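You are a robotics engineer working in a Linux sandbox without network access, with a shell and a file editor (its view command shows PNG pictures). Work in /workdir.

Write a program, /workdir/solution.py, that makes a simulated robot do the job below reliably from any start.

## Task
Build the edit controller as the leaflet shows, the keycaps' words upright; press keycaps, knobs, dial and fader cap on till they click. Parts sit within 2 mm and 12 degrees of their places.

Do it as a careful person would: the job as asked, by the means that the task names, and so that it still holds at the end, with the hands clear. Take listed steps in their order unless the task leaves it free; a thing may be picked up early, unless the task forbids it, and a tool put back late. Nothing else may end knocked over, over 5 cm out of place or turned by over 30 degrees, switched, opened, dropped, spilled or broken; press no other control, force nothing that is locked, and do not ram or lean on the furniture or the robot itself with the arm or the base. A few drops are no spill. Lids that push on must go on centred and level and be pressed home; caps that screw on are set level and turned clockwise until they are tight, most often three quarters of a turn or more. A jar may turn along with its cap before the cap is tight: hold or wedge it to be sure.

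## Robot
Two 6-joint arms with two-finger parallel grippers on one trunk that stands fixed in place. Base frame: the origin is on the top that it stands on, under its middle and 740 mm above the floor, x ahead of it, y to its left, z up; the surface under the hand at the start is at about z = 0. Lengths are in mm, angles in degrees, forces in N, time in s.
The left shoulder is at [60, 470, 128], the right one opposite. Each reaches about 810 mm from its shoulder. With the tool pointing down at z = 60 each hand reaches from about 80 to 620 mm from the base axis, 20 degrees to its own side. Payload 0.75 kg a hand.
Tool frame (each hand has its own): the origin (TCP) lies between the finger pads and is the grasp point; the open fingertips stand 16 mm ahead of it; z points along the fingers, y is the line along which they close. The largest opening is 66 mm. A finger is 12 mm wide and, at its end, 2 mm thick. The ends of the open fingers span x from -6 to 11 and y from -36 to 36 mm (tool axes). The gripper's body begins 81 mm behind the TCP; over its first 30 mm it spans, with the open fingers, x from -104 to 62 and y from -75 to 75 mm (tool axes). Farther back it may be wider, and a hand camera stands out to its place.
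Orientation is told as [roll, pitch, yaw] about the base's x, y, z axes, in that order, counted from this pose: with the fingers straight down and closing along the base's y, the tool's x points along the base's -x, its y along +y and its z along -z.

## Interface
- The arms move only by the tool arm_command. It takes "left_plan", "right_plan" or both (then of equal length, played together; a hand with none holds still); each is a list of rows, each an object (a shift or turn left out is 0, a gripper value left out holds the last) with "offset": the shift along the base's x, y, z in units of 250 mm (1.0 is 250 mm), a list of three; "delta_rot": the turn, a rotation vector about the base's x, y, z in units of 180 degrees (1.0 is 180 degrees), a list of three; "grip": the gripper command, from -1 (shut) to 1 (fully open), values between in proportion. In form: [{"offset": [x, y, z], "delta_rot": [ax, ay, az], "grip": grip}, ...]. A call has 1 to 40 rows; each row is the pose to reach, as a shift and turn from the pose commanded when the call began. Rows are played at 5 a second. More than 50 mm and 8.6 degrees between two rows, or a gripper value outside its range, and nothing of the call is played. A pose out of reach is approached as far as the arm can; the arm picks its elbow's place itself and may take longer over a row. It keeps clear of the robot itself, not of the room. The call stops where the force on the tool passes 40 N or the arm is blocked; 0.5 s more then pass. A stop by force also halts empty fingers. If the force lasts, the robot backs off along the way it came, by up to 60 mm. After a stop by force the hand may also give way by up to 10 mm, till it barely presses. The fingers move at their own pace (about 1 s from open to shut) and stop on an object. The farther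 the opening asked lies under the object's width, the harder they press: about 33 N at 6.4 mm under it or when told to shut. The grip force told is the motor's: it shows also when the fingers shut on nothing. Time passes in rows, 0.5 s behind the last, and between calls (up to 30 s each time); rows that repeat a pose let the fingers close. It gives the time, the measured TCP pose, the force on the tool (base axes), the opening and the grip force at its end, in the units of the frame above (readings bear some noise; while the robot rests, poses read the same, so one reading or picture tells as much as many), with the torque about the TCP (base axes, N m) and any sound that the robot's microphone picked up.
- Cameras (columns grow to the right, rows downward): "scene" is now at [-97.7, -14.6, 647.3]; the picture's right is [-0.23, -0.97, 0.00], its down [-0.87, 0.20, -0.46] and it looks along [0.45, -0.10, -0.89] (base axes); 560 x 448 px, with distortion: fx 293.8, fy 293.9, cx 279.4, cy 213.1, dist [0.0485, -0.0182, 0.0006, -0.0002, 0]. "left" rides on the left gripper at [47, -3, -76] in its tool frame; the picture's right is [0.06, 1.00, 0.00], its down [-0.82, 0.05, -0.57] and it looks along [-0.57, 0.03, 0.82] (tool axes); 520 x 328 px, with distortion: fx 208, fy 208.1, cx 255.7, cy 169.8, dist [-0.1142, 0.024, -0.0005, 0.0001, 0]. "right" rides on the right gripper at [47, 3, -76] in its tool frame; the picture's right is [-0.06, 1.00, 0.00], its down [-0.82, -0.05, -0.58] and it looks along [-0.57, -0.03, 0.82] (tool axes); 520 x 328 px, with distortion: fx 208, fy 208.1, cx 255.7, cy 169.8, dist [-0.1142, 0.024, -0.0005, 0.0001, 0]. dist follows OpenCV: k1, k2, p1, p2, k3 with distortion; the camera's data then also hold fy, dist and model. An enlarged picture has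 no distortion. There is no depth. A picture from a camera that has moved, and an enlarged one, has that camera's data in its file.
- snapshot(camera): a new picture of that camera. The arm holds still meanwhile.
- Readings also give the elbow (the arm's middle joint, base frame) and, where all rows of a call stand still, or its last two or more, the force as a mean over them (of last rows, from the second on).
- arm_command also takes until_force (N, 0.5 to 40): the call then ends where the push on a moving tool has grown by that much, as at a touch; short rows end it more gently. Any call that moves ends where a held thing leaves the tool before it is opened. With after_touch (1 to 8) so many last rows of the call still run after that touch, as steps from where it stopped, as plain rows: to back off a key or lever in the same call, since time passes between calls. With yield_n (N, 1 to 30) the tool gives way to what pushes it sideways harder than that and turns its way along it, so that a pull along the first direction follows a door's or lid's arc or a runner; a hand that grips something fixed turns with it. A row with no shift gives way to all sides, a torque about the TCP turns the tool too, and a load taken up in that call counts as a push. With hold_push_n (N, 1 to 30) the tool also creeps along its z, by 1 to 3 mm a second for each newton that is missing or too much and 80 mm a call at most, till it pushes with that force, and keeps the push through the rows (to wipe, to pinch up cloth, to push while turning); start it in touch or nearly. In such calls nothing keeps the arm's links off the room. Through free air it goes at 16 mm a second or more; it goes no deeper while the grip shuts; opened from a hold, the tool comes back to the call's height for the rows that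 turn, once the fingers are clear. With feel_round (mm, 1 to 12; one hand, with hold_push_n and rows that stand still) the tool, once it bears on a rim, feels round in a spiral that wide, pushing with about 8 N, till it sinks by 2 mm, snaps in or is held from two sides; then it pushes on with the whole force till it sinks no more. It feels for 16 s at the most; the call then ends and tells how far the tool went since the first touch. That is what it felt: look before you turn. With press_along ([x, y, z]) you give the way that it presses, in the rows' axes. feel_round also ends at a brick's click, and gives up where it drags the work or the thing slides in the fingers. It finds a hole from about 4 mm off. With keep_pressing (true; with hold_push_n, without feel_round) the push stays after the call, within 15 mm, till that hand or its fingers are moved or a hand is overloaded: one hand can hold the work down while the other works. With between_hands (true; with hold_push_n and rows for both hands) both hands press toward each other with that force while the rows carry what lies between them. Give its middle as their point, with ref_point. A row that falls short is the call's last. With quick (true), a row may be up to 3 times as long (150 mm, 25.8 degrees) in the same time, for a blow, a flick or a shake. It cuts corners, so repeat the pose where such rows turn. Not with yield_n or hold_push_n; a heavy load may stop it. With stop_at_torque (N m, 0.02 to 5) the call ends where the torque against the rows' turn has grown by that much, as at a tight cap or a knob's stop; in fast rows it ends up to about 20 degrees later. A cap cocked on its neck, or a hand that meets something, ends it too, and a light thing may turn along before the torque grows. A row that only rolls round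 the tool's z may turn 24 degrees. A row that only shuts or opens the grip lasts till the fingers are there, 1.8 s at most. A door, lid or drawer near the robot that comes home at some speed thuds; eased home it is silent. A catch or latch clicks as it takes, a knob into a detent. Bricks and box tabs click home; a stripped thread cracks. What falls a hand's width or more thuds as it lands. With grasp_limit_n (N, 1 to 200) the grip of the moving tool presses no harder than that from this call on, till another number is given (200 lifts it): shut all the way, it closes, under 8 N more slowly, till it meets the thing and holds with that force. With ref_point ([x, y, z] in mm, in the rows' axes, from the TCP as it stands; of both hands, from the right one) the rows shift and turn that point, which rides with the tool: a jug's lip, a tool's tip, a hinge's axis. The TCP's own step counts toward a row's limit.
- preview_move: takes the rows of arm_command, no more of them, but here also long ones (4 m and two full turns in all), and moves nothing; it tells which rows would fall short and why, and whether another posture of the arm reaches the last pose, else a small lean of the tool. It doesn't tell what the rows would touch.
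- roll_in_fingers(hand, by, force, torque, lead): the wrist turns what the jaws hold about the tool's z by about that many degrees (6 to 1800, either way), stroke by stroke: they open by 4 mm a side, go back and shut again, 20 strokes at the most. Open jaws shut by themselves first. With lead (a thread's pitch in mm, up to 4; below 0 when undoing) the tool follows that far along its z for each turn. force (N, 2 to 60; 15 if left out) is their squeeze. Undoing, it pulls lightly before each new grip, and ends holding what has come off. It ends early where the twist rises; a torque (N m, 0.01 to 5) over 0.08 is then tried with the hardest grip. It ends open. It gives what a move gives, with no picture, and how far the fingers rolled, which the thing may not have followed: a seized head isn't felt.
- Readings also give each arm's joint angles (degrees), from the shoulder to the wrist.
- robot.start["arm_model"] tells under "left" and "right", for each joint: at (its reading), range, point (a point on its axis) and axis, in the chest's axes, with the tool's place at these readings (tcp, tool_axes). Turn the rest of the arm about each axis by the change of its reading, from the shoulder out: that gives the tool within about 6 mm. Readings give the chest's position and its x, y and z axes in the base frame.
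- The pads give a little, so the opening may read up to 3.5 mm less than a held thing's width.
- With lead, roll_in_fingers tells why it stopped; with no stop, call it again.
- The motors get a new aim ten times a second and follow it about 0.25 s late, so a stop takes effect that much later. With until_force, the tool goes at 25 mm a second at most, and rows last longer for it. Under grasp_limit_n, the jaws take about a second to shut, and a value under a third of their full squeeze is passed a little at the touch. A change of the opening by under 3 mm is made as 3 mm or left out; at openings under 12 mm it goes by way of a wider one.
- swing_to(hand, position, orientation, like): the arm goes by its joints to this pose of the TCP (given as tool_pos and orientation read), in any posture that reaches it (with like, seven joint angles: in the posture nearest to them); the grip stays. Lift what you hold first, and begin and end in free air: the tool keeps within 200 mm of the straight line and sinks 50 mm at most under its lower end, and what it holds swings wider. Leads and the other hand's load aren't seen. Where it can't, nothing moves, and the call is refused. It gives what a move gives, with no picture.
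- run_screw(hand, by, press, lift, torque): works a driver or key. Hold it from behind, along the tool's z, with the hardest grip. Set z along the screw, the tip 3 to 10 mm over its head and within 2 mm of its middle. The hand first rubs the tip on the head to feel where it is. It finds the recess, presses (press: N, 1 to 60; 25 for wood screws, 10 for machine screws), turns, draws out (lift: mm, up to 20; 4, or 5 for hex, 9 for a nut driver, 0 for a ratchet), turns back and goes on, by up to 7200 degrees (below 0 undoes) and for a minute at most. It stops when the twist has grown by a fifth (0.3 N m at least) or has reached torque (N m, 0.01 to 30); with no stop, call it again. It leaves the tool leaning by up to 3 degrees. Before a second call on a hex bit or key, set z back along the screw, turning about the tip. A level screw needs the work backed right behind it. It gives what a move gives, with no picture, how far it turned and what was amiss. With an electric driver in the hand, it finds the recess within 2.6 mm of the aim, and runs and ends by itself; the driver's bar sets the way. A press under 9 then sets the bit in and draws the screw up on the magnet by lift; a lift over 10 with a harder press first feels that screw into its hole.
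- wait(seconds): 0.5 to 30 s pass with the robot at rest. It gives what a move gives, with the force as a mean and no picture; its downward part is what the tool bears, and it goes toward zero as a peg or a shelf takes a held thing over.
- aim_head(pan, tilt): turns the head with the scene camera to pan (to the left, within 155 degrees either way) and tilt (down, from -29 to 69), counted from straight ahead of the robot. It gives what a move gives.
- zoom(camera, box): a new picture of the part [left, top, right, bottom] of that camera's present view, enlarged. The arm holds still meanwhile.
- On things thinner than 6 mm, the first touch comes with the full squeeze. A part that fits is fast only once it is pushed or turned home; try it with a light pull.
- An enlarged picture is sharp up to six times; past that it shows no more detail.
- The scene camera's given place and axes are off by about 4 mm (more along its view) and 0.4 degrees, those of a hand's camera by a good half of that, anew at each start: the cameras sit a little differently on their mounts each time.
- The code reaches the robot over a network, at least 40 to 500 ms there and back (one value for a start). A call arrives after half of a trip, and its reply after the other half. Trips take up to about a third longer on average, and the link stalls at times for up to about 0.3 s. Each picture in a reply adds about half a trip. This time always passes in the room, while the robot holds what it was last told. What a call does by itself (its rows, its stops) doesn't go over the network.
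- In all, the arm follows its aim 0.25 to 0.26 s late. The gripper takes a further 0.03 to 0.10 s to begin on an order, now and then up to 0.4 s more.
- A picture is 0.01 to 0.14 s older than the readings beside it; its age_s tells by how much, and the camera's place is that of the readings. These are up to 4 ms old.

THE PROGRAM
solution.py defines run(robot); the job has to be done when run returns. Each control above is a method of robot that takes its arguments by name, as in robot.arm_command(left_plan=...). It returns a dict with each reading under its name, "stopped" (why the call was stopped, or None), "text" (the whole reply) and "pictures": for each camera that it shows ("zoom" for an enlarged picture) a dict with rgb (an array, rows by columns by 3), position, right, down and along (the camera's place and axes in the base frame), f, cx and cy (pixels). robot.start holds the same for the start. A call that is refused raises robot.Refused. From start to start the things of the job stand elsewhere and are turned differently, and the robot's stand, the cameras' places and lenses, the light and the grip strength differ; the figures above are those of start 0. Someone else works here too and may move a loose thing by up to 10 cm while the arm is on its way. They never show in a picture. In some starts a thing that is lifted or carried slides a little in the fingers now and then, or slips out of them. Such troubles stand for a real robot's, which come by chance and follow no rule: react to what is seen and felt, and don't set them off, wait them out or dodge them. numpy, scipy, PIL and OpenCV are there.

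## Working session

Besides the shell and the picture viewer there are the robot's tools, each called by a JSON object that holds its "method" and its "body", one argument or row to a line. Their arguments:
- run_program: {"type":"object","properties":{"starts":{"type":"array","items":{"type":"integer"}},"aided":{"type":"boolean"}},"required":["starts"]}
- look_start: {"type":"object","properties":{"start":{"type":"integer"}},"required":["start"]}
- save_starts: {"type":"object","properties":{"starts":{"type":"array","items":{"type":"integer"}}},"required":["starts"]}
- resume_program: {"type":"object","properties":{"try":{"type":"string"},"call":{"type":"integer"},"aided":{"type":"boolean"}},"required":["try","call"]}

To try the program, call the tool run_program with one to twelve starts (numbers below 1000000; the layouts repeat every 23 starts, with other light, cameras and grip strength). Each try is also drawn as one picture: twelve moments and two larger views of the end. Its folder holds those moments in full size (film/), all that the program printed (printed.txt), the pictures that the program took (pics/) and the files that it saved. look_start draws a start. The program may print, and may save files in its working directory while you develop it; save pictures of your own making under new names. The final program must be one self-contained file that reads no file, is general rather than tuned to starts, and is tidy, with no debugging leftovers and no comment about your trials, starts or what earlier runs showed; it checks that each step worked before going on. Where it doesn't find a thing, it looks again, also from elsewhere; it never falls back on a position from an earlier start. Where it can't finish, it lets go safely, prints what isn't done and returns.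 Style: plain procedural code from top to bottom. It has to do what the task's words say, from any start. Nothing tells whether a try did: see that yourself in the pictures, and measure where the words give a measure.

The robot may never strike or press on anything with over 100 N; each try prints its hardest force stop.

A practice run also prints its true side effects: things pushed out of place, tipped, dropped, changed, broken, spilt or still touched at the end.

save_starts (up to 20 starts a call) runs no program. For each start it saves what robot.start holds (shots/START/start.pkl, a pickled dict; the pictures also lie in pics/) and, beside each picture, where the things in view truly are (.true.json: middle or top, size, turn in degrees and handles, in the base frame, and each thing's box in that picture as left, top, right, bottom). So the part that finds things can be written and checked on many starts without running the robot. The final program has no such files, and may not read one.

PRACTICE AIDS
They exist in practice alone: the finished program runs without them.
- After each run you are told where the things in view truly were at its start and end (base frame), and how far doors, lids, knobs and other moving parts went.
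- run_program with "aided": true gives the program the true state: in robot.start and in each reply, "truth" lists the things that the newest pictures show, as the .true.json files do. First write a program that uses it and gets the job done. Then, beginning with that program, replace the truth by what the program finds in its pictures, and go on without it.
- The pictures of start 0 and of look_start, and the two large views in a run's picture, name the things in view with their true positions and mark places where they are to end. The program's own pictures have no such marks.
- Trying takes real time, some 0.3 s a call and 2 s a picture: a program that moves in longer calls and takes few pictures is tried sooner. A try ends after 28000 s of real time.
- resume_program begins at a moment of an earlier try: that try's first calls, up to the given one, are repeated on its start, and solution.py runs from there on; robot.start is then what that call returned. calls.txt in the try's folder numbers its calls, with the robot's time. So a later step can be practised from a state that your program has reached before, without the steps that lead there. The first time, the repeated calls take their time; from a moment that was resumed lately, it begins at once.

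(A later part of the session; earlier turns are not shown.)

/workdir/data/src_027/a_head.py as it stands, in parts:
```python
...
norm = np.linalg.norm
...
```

```bash
cd /workdir; cat src/j_act.py
```

```text
# ---------------------------------------------------------------- looking at a part from the hand

def recognise(cell, arm, part, times):
    """Looks for a part where it is expected, or near there, and notes its pose and whether that is sure. Tells whether it was seen."""
    kind, centre = part.kind, middle(part)
    view = look(arm, centre, times * min(45 / kind.size[0], 1))
    scale = view["f"] / norm(centre - view["camera"][:3, 3])
    tilt = 0.5 if np.abs(part.pose[2, 2 * (kind is SWITCHES):3]).max() > 0.999 else 3
    spread = about_middle(part.pose, kind, np.diag(np.square([5, 5, 1.5, tilt, tilt, 6])))
    pose, score, _ = max((fit(view, kind.shape, part.pose, spread, view["blockers"] + [(CASE[:1], cell.case)], search,
                              np.array([1.5, 1, 0.6, 0.4, 0.35]) * scale, 1.2 * scale) for search in (3, 9)), key=lambda r: r[1])
    score -= lookalike(cell, view, kind, pose)
    note("see", kind.name, score, untwist(inv(part.pose) @ pose), view=view, guess=part.pose, pose=pose, case=cell.case, tool=tool_pose(arm), gap=arm.gap)  #D
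    if score < (0.7 if part.known else 0.8):
        near = [lead for lead in leads(view, kind, scale) if norm(lead[0] - project(view, centre)) < 22 * scale][:2]
        other, rival = max([locate(cell, view, kind, *lead, (0, 1, 2)) for lead in near], key=lambda r: r[1], default=(None, 0))
        note("locate", len(near), rival, None if other is None else untwist(inv(part.pose) @ other))  #D
        if rival > score:
            pose, score = other, rival
    if score < 0.55:
        part.known = False
        return False
    sight = unit(centre - view["camera"][:3, 3])
    pose = moved(pose, sight / min(sight[2], -0.5) * max(sunk(firm_solids(cell), kind, pose) - 1.5, 0))
    read, certain, _ = read_faces(view, kind, pose)
    note("faces", certain, _, norm(turn_vector(inv(pose) @ read))) if kind.word else 0  #D
    part.known = certain or (part.known and norm(turn_vector(inv(part.pose) @ pose)) < 20)
    part.pose, part.seen_close = read if certain or not part.known else pose, True
    return True


def lookout(cell, part):
    """The best place from which a hand can look at a part from the side, unlike those of earlier looks: its cost, arm, tool pose and direction."""
    centre, room, options = middle(part), surroundings(cell), []
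    between = np.vstack([room.firm, surroundings(cell, part).loose])
    for arm, yaw, tilt in itertools.product(cell.arms, range(0, 360, 30), (-15, 5)):
        axes = rz(yaw) @ DOWN @ ry(tilt)
        tool = frame(axes, centre - axes @ (-35, 0, 78))
        sight = unit(apply(tool, arm.mount[:3, 3]) - centre)
        cost = strain(arm, tool) + crowding(room, tool, 66) + 8 * ramp(clearance(centre + np.outer(np.arange(12, 80, 6), sight), between).min(), 8, 0)
        cost += 10 * ramp(abs(sight @ part.pose[:3, 2]), 0.75, 0.3) + sum(6 * ramp(angle_between(sight, other), 70, 20) for other in part.looks)
        options.append((cost, arm, tool, sight))
    return min(options, key=lambda option: option[0])


def inspect(cell, part):
    """Looks at how a part lies. Tells whether it may still be there."""
    cost, arm, tool, sight = lookout(cell, part)
    note("inspect", part.kind.name, arm.hand, cost)  #D
    part.looks.append(sight)
    if cost < 100 and not travel(cell, arm, tool, 66):
        return True
    seen = cost < 100 and recognise(cell, arm, part, 2.5)
    part.known = part.known or (seen and len(part.looks) >= 3)
    return seen or len(part.looks) < 2


def search(cell, kind):
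    """Looks for a part with the hands' cameras, first behind the case, where the head cannot see."""
    behind, cell.searches = cell.case[:3, 3] + (80, 0, 0), cell.searches + 1
    for spot in sorted((np.array([x, y, 10.0]) for x in (130, 340) for y in range(-400, 401, 160)), key=lambda spot: norm(spot - behind)):
        arm = cell.arms[int(spot[1] < 0)]
        pose = viewpoint(arm, spot, (-50, 0, 50)[cell.searches % 3], (-15, 0), 210)
        if missing(cell, kind) and pose is not None and travel(cell, arm, pose, 66):
            note("search", kind.name, spot)  #D
            find_parts(cell, look(arm, spot, 1.6), [kind])
    for part in cell.parts:
        part.seen_close = part.seen_close or part.kind is kind
    return any(part.kind is kind for part in cell.parts)


# ---------------------------------------------------------------- taking and setting down

def holding(arm):
    """Tells whether the part is still between the fingers, and forgets it if not."""
    if arm.gap < 2.5:
        if arm.held: note("DROPPED", arm.held.kind.name, tool_pose(arm)[:3, 3])  #D
        arm.held = None
    return arm.held is not None


def let_go(arm):
    """Opens the fingers a little and draws them back along their length."""
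    command(arm, [arm.aim] * 3, min(max(arm.gap, arm.width) + 8, 66))
    arm.held = None
    here = tool_pose(arm)
    go(arm, [here @ shift(0, 0, -14), moved(here @ shift(0, 0, -STANDOFF), (0, 0, 3))], 12)


def pick(cell, move):
    """Takes a part and lifts it. Returns True if it is held, None if it lies otherwise than was thought, and False if the grasp failed."""
    arm, part = move.arm, move.part
    if not travel(cell, arm, move.tool @ shift(0, 0, -STANDOFF), move.gap) or not recognise(cell, arm, part, 2.5):
        return False
    tool = part.pose @ inv(move.hold)
    if not part.known or norm(apply(tool, PINCH) - apply(move.tool, PINCH)) > 7 or norm(turn_vector(inv(move.tool) @ tool)) > 12:
        return None
    miss = close_in(arm, tool)
    note("closed in", tool[:3, :3].T @ miss, arm.force)  #D
    arm.width = move.width
    if norm(miss) < 5:
        command(arm, [arm.aim] * 2, 0)
    note("shut", arm.gap, move.width)  #D
    if abs(arm.gap + 1 - move.width) > 3:
        let_go(arm)
        return False
    cell.parts.remove(part)
    arm.held, arm.hold = part, moved(move.hold, tool[:3, :3].T @ miss * (1, 0, 1))
    go(arm, [moved(tool_pose(arm), (0, 0, 25))], 10)
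    return holding(arm)


def set_down(cell, arm, release, rest):
    """Leaves the held part at a free spot and looks at how it has come to lie."""
    part, tool = arm.held, release @ inv(arm.hold)
    if not travel(cell, arm, moved(tool, 25 * UP)) or not holding(arm):
        return False
    if lower(arm, tool, UP, 2.5) and tool_pose(arm)[2, 3] > tool[2, 3] + 2 and arm.force[2] < 5:
        bear(arm, UP, 6)
    note("set down", tool_pose(arm)[:3, 3] - tool[:3, 3], arm.force)  #D
    bear(arm, UP, 1)
    part.pose, part.looks, part.known = moved(rest, (tool_pose(arm) - tool)[:3, 3] * (1, 1, 0)), [], True
    let_go(arm)
    cell.parts.append(part)
    cell.stops.append(rest[:3, 3])
    recognise(cell, arm, part, 2.2)
    return True


def put_aside(cell, arm, step):
    """Leaves the held part at the nearest free spot, upright if it can."""
    room, move = surroundings(cell), Record(arm=arm, part=arm.held, hold=arm.hold, width=arm.width)
    spots = free_spots(cell, room, arm, arm.held, step)
    options = [(cost + 3 * needed + price + rank / 2, release, rest) for cost, tilt, below, needed in rests(arm.held.kind, arm.hold)
               for rank, spot in enumerate(spots) for price, release, rest in placings(room, move, spot, tilt, below)[:1]]
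    note("PUT ASIDE", arm.held.kind.name, len(options))  #D
    for _, release, rest in sorted(options, key=lambda option: option[0])[:3]:
        if holding(arm):
            set_down(cell, arm, release, rest)
    if holding(arm):
        axes = overhead(arm, tool_pose(arm))[:3, :3]
        travel(cell, arm, frame(axes, (spots + [SHOULDERS[arm.hand] * (2, 0.4, 0)])[0] + 30 * UP - axes @ PINCH))
        let_go(arm)


# ---------------------------------------------------------------- putting a part on the case

def measure_hold(arm):
    """Looks at how the part sits in the fingers. Tells whether it was seen."""
    kind = arm.held.kind
    view = look(arm, apply(tool_pose(arm) @ arm.hold, kind.middle), min(3.5, 115 / kind.size[0]))
    view["camera"], blockers = inv(tool_pose(arm)) @ view["camera"], [(fingers(arm.gap), np.eye(4))]
    view["rgb"] *= np.clip(280 / np.percentile(view["rgb"], 95), 1, 2.5)
    sight = apply(arm.hold, kind.middle) - view["camera"][:3, 3]
    scale, results = view["f"] / norm(sight), []
    for reach, depths, tilts in ((0, (0,), (0,)), (3, (-3, 0, 3), (-5, 0, 5)), (9, (-7, 0, 7), (-30, -20, -10, 0, 10, 20, 30))):
        for deeper, tilt in itertools.product(depths, tilts):
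            guess = moved(shift(*PINCH) @ frame(ry(tilt)) @ shift(*-PINCH) @ arm.hold, deeper * unit(sight))
            spread = about_middle(guess, kind, np.diag(np.square([2, 1, 2, 2 if kind is SHUTTLE_RING else 0.05, 3, 0.05])))
            pose, score, _ = fit(view, kind.shape, guess, spread, blockers, reach, np.array([0.7, 0.45, 0.3, 0.2, 0.2]) * scale, 0.9 * scale)
            change = untwist(shift(*-PINCH) @ pose @ inv(arm.hold) @ shift(*PINCH))
            results.append((score - min(0.01 * norm(change / (1, 0.7, 1, 2, 2, 2)), 0.12), pose))
        score, pose = max(results, key=lambda r: r[0])
        if reach and score > 0.62:
            break
    note("hold", kind.name, score, untwist(shift(*-PINCH) @ pose @ inv(arm.hold) @ shift(*PINCH)), view=view, guess=arm.hold, pose=pose, gap=arm.gap)  #D
    if score > 0.42:
        read, certain, match = read_faces(view, kind, pose)
        if kind.word: note("faces", certain, match, norm(turn_vector(inv(pose) @ read)))  #D
        arm.hold = read if certain and match > 0.6 and kind.word else pose
    return score > 0.42


def measure_case(cell, arm, kind, pose, otherwise=None):
    """The case's pose, if this hand's camera sees it past a part. Where it juts out over the board's edge it may have tipped."""
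    view = look(arm, None, 1.25)
    shape = CASE + [one for step in cell.done for one in placed(step.kind.shape, step.seat)]
    edge = cell.board @ shift(-BOARD_SIZE[0] / 2, 0, 0)
    juts = int(apply(inv(edge) @ cell.case, oblong(260, 136, 0))[:, 0].min() < -20)
    best = None, 0.0
    for reach, tips in ((5, (0,)), (5, (-3, -6, -9, 3, 6, 9) * juts), (22, (0,))):
        for tip in tips:
            guess = edge @ frame(ry(tip)) @ inv(edge) @ cell.case
            found = fit(view, shape, guess, [4, 4, 2, 1 + juts, 1 + juts, 1.5], view["blockers"] + [(kind.shape, pose)], reach, (4, 2.5, 1.5, 1, 0.8, 0.8), 3.5)
            best = max(best, found[:2], key=lambda r: r[1])
        if best[1] > 0.8:
            break
    note("case", best[1], None if best[0] is None else untwist(inv(cell.case) @ best[0]), view=view, guess=cell.case, pose=best[0], hiding=pose, kind=kind.name, tool=tool_pose(arm), gap=arm.gap, done=len(cell.done))  #D
    return best[0] if best[1] > 0.62 else otherwise


def slide_on(cell, arm, step, target):
    """Pushes the held part lightly until it slides on or bears, and follows the case if that tips. Returns how far the part is from its seat."""
    case = cell.case
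    for again in (False, True):
        for force in (7, 9, 11, 13):
            if (inv(case @ target) @ tool_pose(arm) @ arm.hold)[2, 3] > step.depth - 4 and arm.force @ case[:3, 2] < 5.5:
                bear(arm, case[:3, 2], force)
        case = measure_case(cell, arm, step.kind, tool_pose(arm) @ arm.hold, case)
        miss = (inv(case @ target) @ tool_pose(arm) @ arm.hold)[:3, 3]
        if again or miss[2] < step.depth - 3 or norm(miss[:2]) > 1.5 or arm.force @ case[:3, 2] > 5.5:
            return miss
        note("AGAIN", miss, arm.force, angle_between(case[:3, 2], cell.case[:3, 2]))  #D
        go(arm, [case @ target @ shift(0, 0, miss[2] - 1) @ inv(arm.hold)], 5)


def set_on(cell, arm, step, target):
    """Sets the held part on what it goes on. The aim is corrected by each miss, and later spirals out. Tells whether it went on."""
    kind, offset, tries = step.kind, np.zeros(2), 0
    for _ in range(14):
        above = target @ shift(0, 0, step.depth + 16)
        if not (travel(cell, arm, cell.case @ above @ inv(arm.hold)) and holding(arm) and measure_hold(arm)):
            return False
        case = measure_case(cell, arm, kind, tool_pose(arm) @ arm.hold)
        if case is None:
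            return False
        cell.case, tool = case, case @ target @ inv(arm.hold)
        if strain(arm, tool) + crowding(surroundings(cell), tool, min(arm.width + 8, 66)) > 70:
            note("UNFIT", strain(arm, tool), crowding(surroundings(cell), tool, min(arm.width + 8, 66)))  #D
            return False
        if norm(untwist(inv(case @ above) @ tool_pose(arm) @ arm.hold) / (10, 10, 16, 6, 6, 6)) > 1:
            continue
        if not lower(arm, case @ target @ shift(*offset, step.depth) @ inv(arm.hold), case[:3, 2], min(step.depth, 5.5)):
            return False
        miss = slide_on(cell, arm, step, target)
        note("set on", kind.name, tries, miss, untwist(inv(case @ target) @ tool_pose(arm) @ arm.hold), arm.force)  #D
        if miss[2] < step.depth - 3 and norm(miss[:2]) < 3:
            return holding(arm)
        tries += 1
        offset -= (miss[:2] - spiral(tries - 1)) * (1 if tries == 1 else 0.6) + spiral(tries - 1) - spiral(tries)
        offset *= min(1, 6 / norm(offset))
    return False


def spiral(tries):
    return rz(137 * tries)[:2, 0] * (0.6 + 0.11 * tries) * (tries > 2)


def seated(cell, arm, step, target):
    """Looks whether a part sits on its seat, and notes where the case is now."""
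    kind = step.kind
    case = measure_case(cell, arm, kind, cell.case @ target)
    if case is None:
        return False
    cell.case, seat, results = case, case @ target, []
    view = look(arm, apply(seat, kind.middle), min(2.5, 115 / kind.size[0]))
    for higher, reach in ((0, 0), (0, 2.5), (3, 0), (7, 0), (7, 2.5)):
        pose, score, _ = fit(view, kind.shape, seat @ shift(0, 0, higher), [0.5, 0.5, 1.5, 1, 1, 3], view["blockers"], reach, (5, 3, 2, 1.5, 1.3))
        miss = untwist(inv(seat) @ pose)
        results.append((score - 0.01 * min(norm(miss[:5]), 5), miss))
    score, miss = max(results, key=lambda r: r[0])
    note("after", kind.name, score, miss, view=view, guess=seat, pose=seat @ twist(miss))  #D
    return score > 0.48 and norm(miss[:2]) < 2.5 and -5 < miss[2] < (step.depth - 2.3 if step.clicks else 2) and norm(miss[3:5]) < 7


def found_seated(cell, step):
    """Goes to look whether a part that shows nowhere else is on its seat."""
    cost, arm, tool, _ = lookout(cell, Record(kind=step.kind, pose=cell.case @ step.seat, looks=[]))
    note("LOOK AT SEAT", step.kind.name, cost)  #D
    return cost < 100 and travel(cell, arm, tool, 66) and seated(cell, arm, step, step.seat)


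def press(cell, arm, step, lean, offset, tries):
    """Presses on a part's top with the shut fingertips, harder and harder, until it clicks or they stray. Where the case tips, the push follows it.

    Returns the way that the case's top faced then, and how far the fingertips were from the part's middle.
    """
    case, here, clicks, tips = cell.case, tool_pose(arm), arm.clicks, PINCH + 2 * UP
    axes, top = turn_onto(here[:3, 2], -lean) @ here[:3, :3], step.seat @ shift(0, 0, step.kind.size[2] + 1)
    touch = frame(axes, apply(case @ top, (*offset, 0)) - axes @ tips)
    above, miss, force, hardest = moved(touch, 30 * case[:3, 2]), np.zeros(3), 6, 37 if tries else 33
    going = travel(cell, arm, above, 0) and lower(arm, touch, case[:3, 2], 3)
    while going and arm.clicks == clicks and norm(miss[:2]) < 4.5 + tries and force < 1.4 * hardest and arm.force @ case[:3, 2] < hardest:
        force += 4 if arm.force @ case[:3, 2] < 30 else 2
        going = bear(arm, case[:3, 2], force)
        if arm.clicks == clicks and norm(apply(inv(case @ top) @ tool_pose(arm), tips) + UP) > 4:
            case = measure_case(cell, arm, step.kind, case @ step.seat, case)
        miss = apply(inv(case @ top) @ tool_pose(arm), tips)
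        note("press", force, miss, arm.force, heard(arm))  #D
    bear(arm, case[:3, 2], 2)
    go(arm, [moved(tool_pose(arm), 12 * case[:3, 2]), above], 5)
    return case[:3, 2], miss[:2]


def press_home(cell, arm, step):
    """Presses a seated part, and tells whether it clicked. A part that is pressed off its middle cocks, so the aim is corrected each time."""
    lean, offset, clicks = cell.case[:3, 2], np.zeros(2), arm.clicks
    for tries in range(6):
        lean, miss = press(cell, arm, step, lean, offset + 2 * spiral(tries), tries)
        if arm.clicks == clicks:
            note("PRESS AGAIN", step.kind.name, miss)  #D
            cell.case = measure_case(cell, arm, step.kind, cell.case @ step.seat, cell.case)
        if arm.clicks > clicks:
            return True
        offset = np.clip(offset - 0.7 * miss, -4, 4)
    return False


def mount(cell, arm, step):
    """Puts the held part on its seat and presses it home. Tells whether it is there."""
    cost, target = best_seat(cell, surroundings(cell), arm, step, arm.hold, arm.width)
    clicks = arm.clicks
    if cost > 70 or not set_on(cell, arm, step, target):
        return False
    if bear(arm, cell.case[:3, 2], 8):
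        bear(arm, cell.case[:3, 2], 1)
    let_go(arm)
    aside = moved(tool_pose(arm), 15 * UP - 10 * rz(arm.joints[0])[:, 0])
    there = seated(cell, arm, step, target) or (go(arm, [aside]) and seated(cell, arm, step, target))
    if there and step.clicks and arm.clicks == clicks and not press_home(cell, arm, step):
        note("NO CLICK", step.kind.name)  #D
        there = found_seated(cell, step)
        cell.silent += [step] if there else []
    if there or (step.clicks and arm.clicks > clicks):
        cell.done, cell.stops = cell.done + [step], []
    return step in cell.done
```

```bash
cd /workdir; cat src/k_run.py; diff -r data/src_027 src
```

```text
# ---------------------------------------------------------------- the job

def get_ready(cell):
    """Finds the case, calibrates both arms on it and finds the parts. Tells whether that worked."""
    for tilt, turned in ((62, 0), (58, 20), (66, -20), (62, 10)):
        cell.robot.aim_head(pan=-3, tilt=tilt)
        cell.board = cell.case = None
        if head_view(cell) is None:
            continue
        case = cell.case
        if all(calibrate(cell, arm, turned) for arm in cell.arms):
            view = head_view(cell)
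            if view is not None and norm(untwist(inv(case) @ cell.case)) < 2.5:
                take_stock(cell, view)
                return True
    return False


def next_move(cell, parts, step):
    """The next move for one of these parts, or else one that clears a neighbour out of the way."""
    neighbours = [other for other in cell.parts if other not in parts and any(norm(middle(other) - middle(part)) < 55 for part in parts)]
    for group in [parts] + [[other] for other in neighbours]:
        own = next(other for other in STEPS if other.kind is group[0].kind and other not in cell.done)
        move = plan(cell, group, own, 0 if own is step and group is parts else 1)
        if move:
            return move
    return None


def work_on(cell, step):
    """Does the next thing that a step needs. Tells whether the parts are still where they are thought to be."""
    on_case = [part for part in cell.parts if (np.abs(apply(inv(cell.case), middle(part)) - 20 * UP) < (130, 68, 20)).all()]
    parts = on_case[:1] or [part for part in cell.parts if part.kind is step.kind]
    if not parts and not step.clicks and found_seated(cell, step):
        cell.done.append(step)
        return True
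    if not parts:
        cell.empty = cell.empty if search(cell, step.kind) else []
        return not missing(cell, step.kind) or any(part.kind is step.kind for part in cell.parts)
    known = [part for part in parts if part.known]
    move = next_move(cell, known, step) if known else None
    if move is None:
        part = min(parts, key=lambda part: (part.known, len(part.looks)))
        if inspect(cell, part):
            return True
        note("EMPTY", part.kind.name, middle(part))  #D
        cell.empty.append(middle(part))
        cell.parts.remove(part)
        return False
    arm = move.arm
    note("MOVE", move.part.kind.name, arm.hand, move.cost, move.tool[:3, 3], np.degrees(np.arcsin(move.tool[2, 0])), move.gap, None if move.release is None else move.rest[:3, 3])  #D
    taken = pick(cell, move)
    if taken is None:
        return True
    if not taken:
        note("MISSED")  #D
        cell.failures.append((arm, move.tool))
        move.part.seen_close = False
        return False
    if set_down(cell, arm, move.release, move.rest) if move.release is not None else mount(cell, arm, step):
        return True
    note("TROUBLE", holding(arm))  #D
    if holding(arm):
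        survey(cell)
        if holding(arm) and move.release is None and step is next_step(cell) and mount(cell, arm, step):
            return True
    if not holding(arm):
        return False
    put_aside(cell, arm, step)
    return True


def next_step(cell):
    return next((step for step in STEPS if step not in cell.done), None)


def run(robot):
    robot = watched(robot)  #D
    cell = Record(robot=robot, arms=[new_arm(robot, hand) for hand in SHOULDERS], board=None, case=None, parts=[], done=[], silent=[], empty=[],
                  failures=[], stops=[], searches=0)
    tried = []
    if get_ready(cell):
        while next_step(cell) and tried.count(next_step(cell)) < 30:
            tried.append(next_step(cell))
            if not work_on(cell, tried[-1]):
                survey(cell)
    for arm in cell.arms:
        park(arm)
    left = [step.kind.name for step in STEPS if step not in cell.done]
    print("Not mounted: " + ", ".join(left) if left else "All parts are mounted.")
    if cell.silent:
        print("Pressed, but no click was heard: " + ", ".join(step.kind.name for step in cell.silent))
    note("END", len(cell.done))  #D
    wide_picture(robot)  #D
diff -r data/src_027/c_fit.py src/c_fit.py
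70a71,79
> def in_front(view, pose, corners):
>     """The corners of what is left of a convex piece when it is cut off just before the camera, and their depths."""
>     depths = apply(inv(view["camera"]) @ pose, corners)[:, 2]
>     near, far = depths < 25, depths >= 25
>     share = (25 - depths[near, None, None]) / (depths[far, None] - depths[near, None, None])
>     cut = (corners[near, None] * (1 - share) + corners[far] * share).reshape(-1, 3)
>     return np.vstack([corners[far], cut]), np.r_[depths[far], np.full(len(cut), 25)]
> 
> 
78,79c87,88
<         world = apply(pose, one["points"])
<         if ((world - view["camera"][:3, 3]) @ view["camera"][:3, 2]).min() < 25:
---
>         corners, depths = in_front(view, pose, one["points"])
>         if depths.max(initial=0) < 35:
81c90
<         pixels = project(view, world)
---
>         pixels = project(view, apply(pose, corners))
91c100,101
<         points = one["points"][order[k]] * (1 - share[:, None]) + one["points"][following[k]] * share[:, None]
---
>         early, late = (1 - share[:, None]) / depths[order[k], None], share[:, None] / depths[following[k], None]
>         points = (corners[order[k]] * early + corners[following[k]] * late) / (early + late)
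diff -r data/src_027/d_arm.py src/d_arm.py
186,188c186,189
<     """Takes the tool the last bit to a pose, making up for the friction in its joints. Returns what it still lacks."""
<     stopped = not go(arm, [moved(pose, -9 * pose[:3, 2]), moved(pose, 1.5 * UP)], 7)
<     for attempt in range(4):
---
>     """Takes the tool the last bit to a pose. Where friction makes it miss, it comes in anew with its aim corrected. Returns what it still lacks."""
>     aim = pose
>     for _ in range(3):
>         there = go(arm, [moved(aim, -9 * pose[:3, 2]), moved(aim, 1.5 * UP)], 7)
190,192c191,195
<         if stopped or attempt == 3 or norm(miss / (2, 2, 1.3)) < 1:
<             return miss
<         stopped = not command(arm, [arm.aim + np.clip(joints_for(arm, pose) - arm.joints, -0.7, 0.7)], None, 10)
---
>         note("closing", miss, arm.force)  #D
>         if not there or miss @ pose[:3, 2] > 5 or norm(miss / (2, 2, 1.6)) < 1:
>             break
>         aim = moved(aim, 0.7 * miss.clip(-4, 4))
>     return miss
```

```bash
cd /workdir; cat t_close.py; ls data/r30; cat lg.sh sm.sh; grep -h "closing\|closed in\|shut" data/r30/2019/*.txt | head -80
```

```text
import glob,re,numpy as np
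rows=[]
for f in glob.glob('data/r2[6-9]/*/log.txt'):
    L=open(f).read().split('\n'); prev=None; mv=''
    for l in L:
        if ' MOVE ' in l: mv=l
        if ' see ' in l: prev=int(l.split()[0])
        if 'closed in' in l:
            v=[float(x) for x in re.findall(r'-?\d+\.\d*',l.split('closed in')[1])]
            rows.append((int(l.split()[0])-prev-1,v,f,l.split()[0],mv))
n=np.array([r[0] for r in rows]); print(np.bincount(n))
for r in rows:
    if np.linalg.norm(np.array(r[1][:3])/(2,2,1.3))>2: print(r[0],r[1],r[2][5:-8],r[3],r[4].split('MOVE')[1][:60])
2013
2014
2015
2016
2017
2018
2019
2020
2021
2022
2023
2027
#!/bin/bash
# lg.sh run start from to [drop-regex]
awk -v a=$3 -v b=$4 '$1>=a && $1<=b' data/r$1/$2/log.txt | grep -v " cal \| part ${5:+\|$5}" | sed -E 's/\["(left|right) joints allow[^"]*",? ?/[/; s/\[\]$//; s/-0\. /0 /g; s/0\. /0 /g; s/ +/ /g' | cut -c1-150
#!/bin/bash
# sm.sh RUN starts... : trouble summary
r=$1; shift
for s in "$@"; do f=data/r$r/$s/log.txt; echo "== $s"; grep -E "TROUBLE|MISSED|DROPPED|SHORT|s STOP (left|right)|EMPTY|UNFIT|PUT ASIDE|CLICK|AGAIN|search|LOOK AT|REFUSED|CRASH" $f | sed -E 's/\["(left|right) joints allow[^"]*",? ?/[/; s/ +/ /g' | cut -c1-120 | head -14 | tr '\n' ';'; echo -n " tries: "; grep "set on" $f | sed -E 's/.*set on ([a-zA-Z ]+) ([0-9]+) .*/\2/' | tr -d '\n'; echo -n " | hold "; grep " hold " $f | sed -E 's/.* hold [a-zA-Z ]+ ([0-9.]+) .*/\1/' | sort -n | head -3 | tr '\n' ' '; echo -n "| case "; grep " case " $f | awk '{print $4}' | sort -n | head -3 | tr '\n' ' '; echo -n "| see ";  grep " see " $f | sed -E 's/.* see [a-zA-Z ]+ ([0-9.]+) .*/\1/' | sort -n | head -3 | tr '\n' ' '; echo -n "| after ";  grep " after " $f | sed -E 's/.* after [a-zA-Z ]+ ([0-9.]+) .*/\1/' | sort -n | head -2 | tr '\n' ' '; echo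 -n "| cal "; grep calibrated $f | awk '{print $5}' | tr '\n' ' '; echo -n "| clicks "; grep -c SOUND $f; done
67 78s part shuttle ring 0.85 [352.8 -247.1  20.6] 0.57 True
70 101s closing [-1.8 0.1 -2.3] [0.7 -1.2 1.5]
71 103s closing [0.3 -0.1 -0.8] [-0.8 0.9 0.4]
71 103s closed in [-0.2 0.3 0.8] [-0.8 0.9 0.4]
72 105s shut 16.80 18.00
87 126s closing [0.4 0.7 -2.7] [-0.5 -1.  1.5]
88 127s closing [-0.1 0.3 -0.5] [-0.3 0.2 2.1]
88 127s closed in [0.3 -0.1 0.5] [-0.3 0.2 2.1]
89 129s shut 16.80 18.00
104 150s closing [-0.5 1. -3.3] [0.3 -0.8 1.2]
105 152s closing [0.1 0.4 -0.3] [0.4 0. 0.9]
105 152s closed in [-0.  0.4 0.3] [0.4 0. 0.9]
106 153s shut 16.80 18.00
123 176s closing [-1.4 0.3 -2.4] [0.3 -0.1 2.2]
124 178s closing [-0.4 -0.5 -0.4] [0.3 0.2 2.1]
124 178s closed in [-0.3 -0.5 0.4] [0.3 0.2 2.1]
125 180s shut 16.80 18.00
148 210s closing [-0.8 1.8 -3.2] [0.7 -0.3 1.5]
149 212s closing [-0.8 0.1 -1. ] [0.2 -1.5 2.1]
149 212s closed in [0.1 -0.8 1. ] [0.2 -1.5 2.1]
150 213s shut 16.80 18.00
174 256s closing [1.2 -0.4 -1.5] [-0.2 2.7 1.4]
175 257s closing [0.7 1.1 -1. ] [-0.8 2.5 1.1]
175 257s closed in [-0.5 -1.3 1. ] [-0.8 2.5 1.1]
176 259s shut 17.00 18.00
187 281s closing [-1.1 1.5 -3.3] [-0.7 -0.3 1. ]
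188 283s closing [0.3 -0. -0.8] [-0.7 -1.  1.7]
188 283s closed in [-0.1 0.2 0.8] [-0.7 -1.  1.7]
189 285s shut 16.80 18.00
209 319s closing [-2.4 -0.9 -3.8] [1.1 0. 1.9]
210 320s closing [-0.4 -0.4 -0.8] [0.5 0.2 1. ]
210 320s closed in [0.5 0.3 0.8] [0.5 0.2 1. ]
211 322s shut 23.00 24.00
258 412s closing [-1.7 -1.4 -3.5] [0.9 1.5 1.9]
259 414s closing [-0.8 -0.1 -1.6] [0.5 0.7 2. ]
260 416s closing [-0.3 -0.4 -0.1] [0.4 1.2 1.5]
260 416s closed in [0.3 0.4 0.1] [0.4 1.2 1.5]
261 417s shut 23.00 24.00
359 600s part shuttle ring 0.85 [352.8 -247.1  20.6] 0.59 True
427 747s closing [-1.4 -1.8 -4.1] [-0.1 1.  2. ]
428 748s closing [-0.3 -1.7 -1.5] [0. -0.3 2.7]
429 750s closing [0.3 -0.2 -0.5] [-0.1 1.2 2. ]
429 750s closed in [0.1 -0.3 0.5] [-0.1 1.2 2. ]
430 751s shut 23.00 24.00
449 763s part shuttle ring 0.85 [352.8 -247.1  20.6] 0.59 True
475 836s part shuttle ring 0.85 [352.8 -247.2  20.6] 0.59 True
483 902s closing [0.5 1. -1.4] [-1.5 -3.4 0.7]
484 904s closing [0.8 0.2 -0.7] [-1.2 -3.6 0.5]
484 904s closed in [0.3 0.4 0.9] [-1.2 -3.6 0.5]
485 906s shut 16.60 18.00
496 932s closing [-0.4 -1.3 -3.4] [0.2 1.2 2.8]
497 934s closing [-0.5 -0.9 -0.5] [0.1 0.9 1.7]
497 934s closed in [0.9 0.5 0.5] [0.1 0.9 1.7]
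498 935s shut 16.80 18.00
517 946s part shuttle ring 0.85 [352.8 -247.1  20.6] 0.59 True
540 1026s closing [0.4 0.4 -1.8] [-0.6 -3.6 1.6]
541 1027s closing [0.6 0.2 -0.7] [-1.2 -3.5 1.5]
541 1027s closed in [0.2 -0.3 0.8] [-1.2 -3.5 1.5]
542 1029s shut 16.80 18.00
555 1057s closing [-2.9 -0.4 -3.1] [0.5 -1.  1.9]
556 1059s closing [-0.  0.1 -1.4] [0.1 1.1 2.2]
556 1059s closed in [-0.  0.1 1.4] [0.1 1.1 2.2]
557 1061s shut 16.80 18.00
573 1083s closing [-1.9 -1.5 -4.5] [0.4 0.7 1.9]
574 1085s closing [-1. -0.9 -1.3] [0.1 0.9 2.2]
575 1086s closing [0.4 -0.2 0.5] [-0.3 0.9 1.3]
575 1086s closed in [0.1 -0.4 -0.5] [-0.3 0.9 1.3]
576 1088s shut 23.00 24.00
601 1133s closing [-3.2 -0.2 -4.5] [1. -0.6 1.5]
602 1135s closing [-1.9 -0.3 -2.1] [0.6 -0.3 2.6]
603 1136s closing [0.3 -0.1 -0.8] [0.6 -0.8 1.8]
603 1136s closed in [0.1 -0.3 0.8] [0.6 -0.8 1.8]
604 1138s shut 23.00 24.00
645 1205s closing [-2.5 -3.2 -3.9] [0. 0.2 2. ]
645 1205s closed in [1.6 2. 5. ] [0. 0.2 2. ]
645 1205s shut 30.10 14.00
662 1213s part shuttle ring 0.85 [352.8 -247.2  20.6] 0.58 True
669 1240s closing [-2.3 -2.3 -3.8] [0. 1.9 1.1]
670 1242s closing [-1. -2. -1.1] [-0.2 0.8 1. ]
671 1243s closing [0.4 -0.8 -0.2] [-0.5 1.3 0.5]
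```

```bash
cd /workdir; cat > t_close2.py <<'EOF'
import glob,re,numpy as np
def nums(s): return [float(x) for x in re.findall(r'-?\d+\.\d*',s)]
for pat in ('data/r2[7-9]/*/log.txt','data/r30/*/log.txt'):
    fin=[];first=[];seq=[]
    for f in glob.glob(pat):
        cur=[];mv=''
        for l in open(f).read().split('\n'):
            if ' MOVE ' in l: mv=l;cur=[]
            if ' closing ' in l: cur.append(nums(l.split('closing')[1])[:3])
            if 'closed in' in l:
                v=nums(l.split('closed in')[1]); fin.append(v[:3])
                if cur:
                    hand='left' if ' left ' in mv else 'right'
                    m=nums(mv.split('MOVE')[1]); pos=np.array(m[1:4]); tilt=m[4]
                    sh=np.array([60,470 if hand=='left' else -470,0]); d=(pos-sh)[:2]; r=np.linalg.norm(d); d/=r
                    c=np.array(cur[0]); first.append([c[:2]@d, c[1]*d[0]-c[0]*d[1], c[2], r, tilt]); seq.append((cur,f[9:-8],l.split()[0],tilt,r))
    fin=np.array(fin); e=np.linalg.norm(fin,axis=1)
    print(pat,len(fin),'mean',fin.mean(0).round(2),'sd',fin.std(0).round(2),'pct',np.percentile(e,[50,90,97,99,100]).round(1), (e>5).sum())
    if first:
        F=np.array(first); print('first radial,tang,z mean',F[:,:3].mean(0).round(2),F[:,:3].std(0).round(2))
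        for lo,hi in ((0,300),(300,400),(400,480),(480,560),(560,900)):
            k=(F[:,3]>=lo)&(F[:,3]<hi); print(lo,k.sum(),F[k,:3].mean(0).round(1),F[k,:3].std(0).round(1))
        for lo,hi in ((-90,-20),(-20,-5),(-5,5),(5,20),(20,40),(40,90)):
            k=(F[:,4]>=lo)&(F[:,4]<hi); print('tilt',lo,k.sum(),F[k,:3].mean(0).round(1),F[k,:3].std(0).round(1))
        print(np.bincount([len(s[0]) for s in seq]))
        for s in seq:
            if np.linalg.norm(np.array(s[0][-1])/(2,2,1.6))>1.2: print(s)
EOF
python3 t_close2.py
```

```text
data/r2[7-9]/*/log.txt 859 mean [-0.1   0.01 -0.44] sd [0.78 0.75 0.94] pct [1.  2.2 3.6 4.8 9.5] 5
data/r30/*/log.txt 285 mean [0.17 0.01 0.67] sd [0.62 0.68 1.02] pct [1.1 1.7 3.4 6.2 7.2] 7
first radial,tang,z mean [-1.52  0.1  -2.88] [0.94 1.11 1.16]
0 88 [-2.1  0.2 -3.6] [0.9 1.1 0.7]
300 119 [-1.6  0.2 -3.2] [0.7 1.1 0.7]
400 46 [-1.1 -0.1 -2.4] [0.7 1.1 0.8]
480 27 [-0.6 -0.2 -1. ] [0.6 1.1 0.9]
560 5 [ 0.8 -0.4  0.6] [1.3 1.9 1.3]
tilt -90 5 [ 0.3  0.1 -1.2] [2.  1.3 2.2]
tilt -20 3 [-1.5  1.2 -3. ] [0.5 0.6 0.6]
tilt -5 252 [-1.5  0.  -2.9] [0.8 1.  1.1]
tilt 5 0 [nan nan nan] [nan nan nan]
tilt 20 17 [-2.3  0.4 -3.2] [1.3 2.  1.1]
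tilt 40 8 [-1.2  0.9 -2.5] [1.  1.2 0.6]
[  0  24 192  69]
([[-2.5, -3.2, -3.9]], '2019', '645', 25.0, np.float64(171.32104365780634))
([[-4.0, -2.8, -5.3]], '2019', '684', 30.0, np.float64(239.9002501040797))
([[-3.1, -3.1, -4.3]], '2019', '706', 30.0, np.float64(238.1283057513323))
([[-1.4, -2.5, -5.8]], '2019', '728', -0.0, np.float64(232.15964334914023))
([[-2.9, -2.4, -5.2]], '2019', '750', 0.0, np.float64(230.313872791024))
([[0.4, -0.7, -1.5], [0.6, 2.8, 7.6], [0.0, -2.4, -3.9]], '2018', '87', 0.0, np.float64(559.1142012147429))
([[-2.5, -0.3, -1.5], [-0.1, 2.8, 5.8], [-0.2, -3.2, -3.3]], '2015', '535', 0.0, np.float64(568.51842538303))
([[-1.8, 1.4, -2.3], [-0.9, -1.0, -1.9], [-0.2, 1.5, 1.7]], '2016', '180', 40.0, np.float64(382.2527566937876))
([[-1.4, -1.4, -1.9], [-0.9, -0.9, -2.1], [1.6, 1.2, -1.3]], '2016', '576', 0.0, np.float64(315.6002693281487))
([[-1.4, -1.1, -5.1]], '2027', '485', 0.0, np.float64(312.2586107699834))
([[1.2, 2.4, -4.5]], '2021', '282', 25.0, np.float64(342.8012252020112))/workdir/t_close2.py:24: RuntimeWarning: Mean of empty slice.
  k=(F[:,4]>=lo)&(F[:,4]<hi); print('tilt',lo,k.sum(),F[k,:3].mean(0).round(1),F[k,:3].std(0).round(1))
numpy/_core/_methods.py:136: RuntimeWarning: invalid value encountered in divide
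  ret = um.true_divide(
numpy/_core/_methods.py:222: RuntimeWarning: Degrees of freedom <= 0 for slice
  ret = _var(a, axis=axis, dtype=dtype, out=out, ddof=ddof,
numpy/_core/_methods.py:180: RuntimeWarning: invalid value encountered in divide
  arrmean = um.true_divide(arrmean, div, out=arrmean,
numpy/_core/_methods.py:211: RuntimeWarning: invalid value encountered in divide
  ret = um.true_divide(
```

```bash
cd /workdir; ./lg.sh 30 2018 78 92; ./lg.sh 30 2015 528 540; grep -n "^ *8[4-8]\b" data/r30/2018/calls.txt | cut -c1-400
```

```text
80 134s CREEP [1.3 1. 0.4]
80 134s see switch 0.81 [0.7 -0.1 -0.4 0.1 -0.2 0.2]
80 134s MOVE switch right 1.38 [86.2 88.5 26.6] 0.00 34.00 None
84 145s CREEP [1.9 -0.2 -1.7]
84 145s see switch 0.83 [0.3 1.2 1.5 -0.5 -0.1 -0.2]
85 147s closing [0.4 -0.7 -1.5] [-0.4 -0.2 1.7]
86 149s closing [0.6 2.8 7.6] [0.1 4.6 0 ]
87 152s closing [0 -2.4 -3.9] [-0.4 0.2 2.1]
87 152s closed in [2.4 -0.4 3.9] [-0.4 0.2 2.1]
88 153s shut 16.80 18.00
91 158s CREEP [1.5 -0.3 -0.5]
91 158s hold switch 0.70 [-1.7 1. -1.2 0 -0.4 0 ]
92 158s case 0.93 [0.3 0.8 0.5 0.2 -0.8 0.1]
532 1075s CREEP [-0.2 -1.5 -0.9]
532 1075s see knob 0.67 [-0.5 1.2 1.6 -0.1 -0.1 -0.4]
532 1075s locate 1 0.66 [-0.9 1.2 0.6 -0.5 -0.2 2.7]
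533 1078s closing [-2.5 -0.3 -1.5] [0.2 1.3 1.8]
534 1081s closing [-0.1 2.8 5.8] [1.7 3.8 1.1]
535 1083s closing [-0.2 -3.2 -3.3] [0.8 0.7 2.4]
535 1083s closed in [0.9 3. 3.2] [0.8 0.7 2.4]
536 1085s shut 19.80 20.50
539 1091s CREEP [0.1 -1.6 -1. ]
539 1091s hold knob 0.57 [0.2 -1. -1.9 0 1.1 0 ]
540 1091s case 0.95 [0 -0.2 0 0 -0.2 0 ]
84:84 144.9 s zoom
85:85 147.4 s arm_command
86:86 149.4 s arm_command
87:87 151.5 s arm_command
88:88 153.1 s arm_command
```

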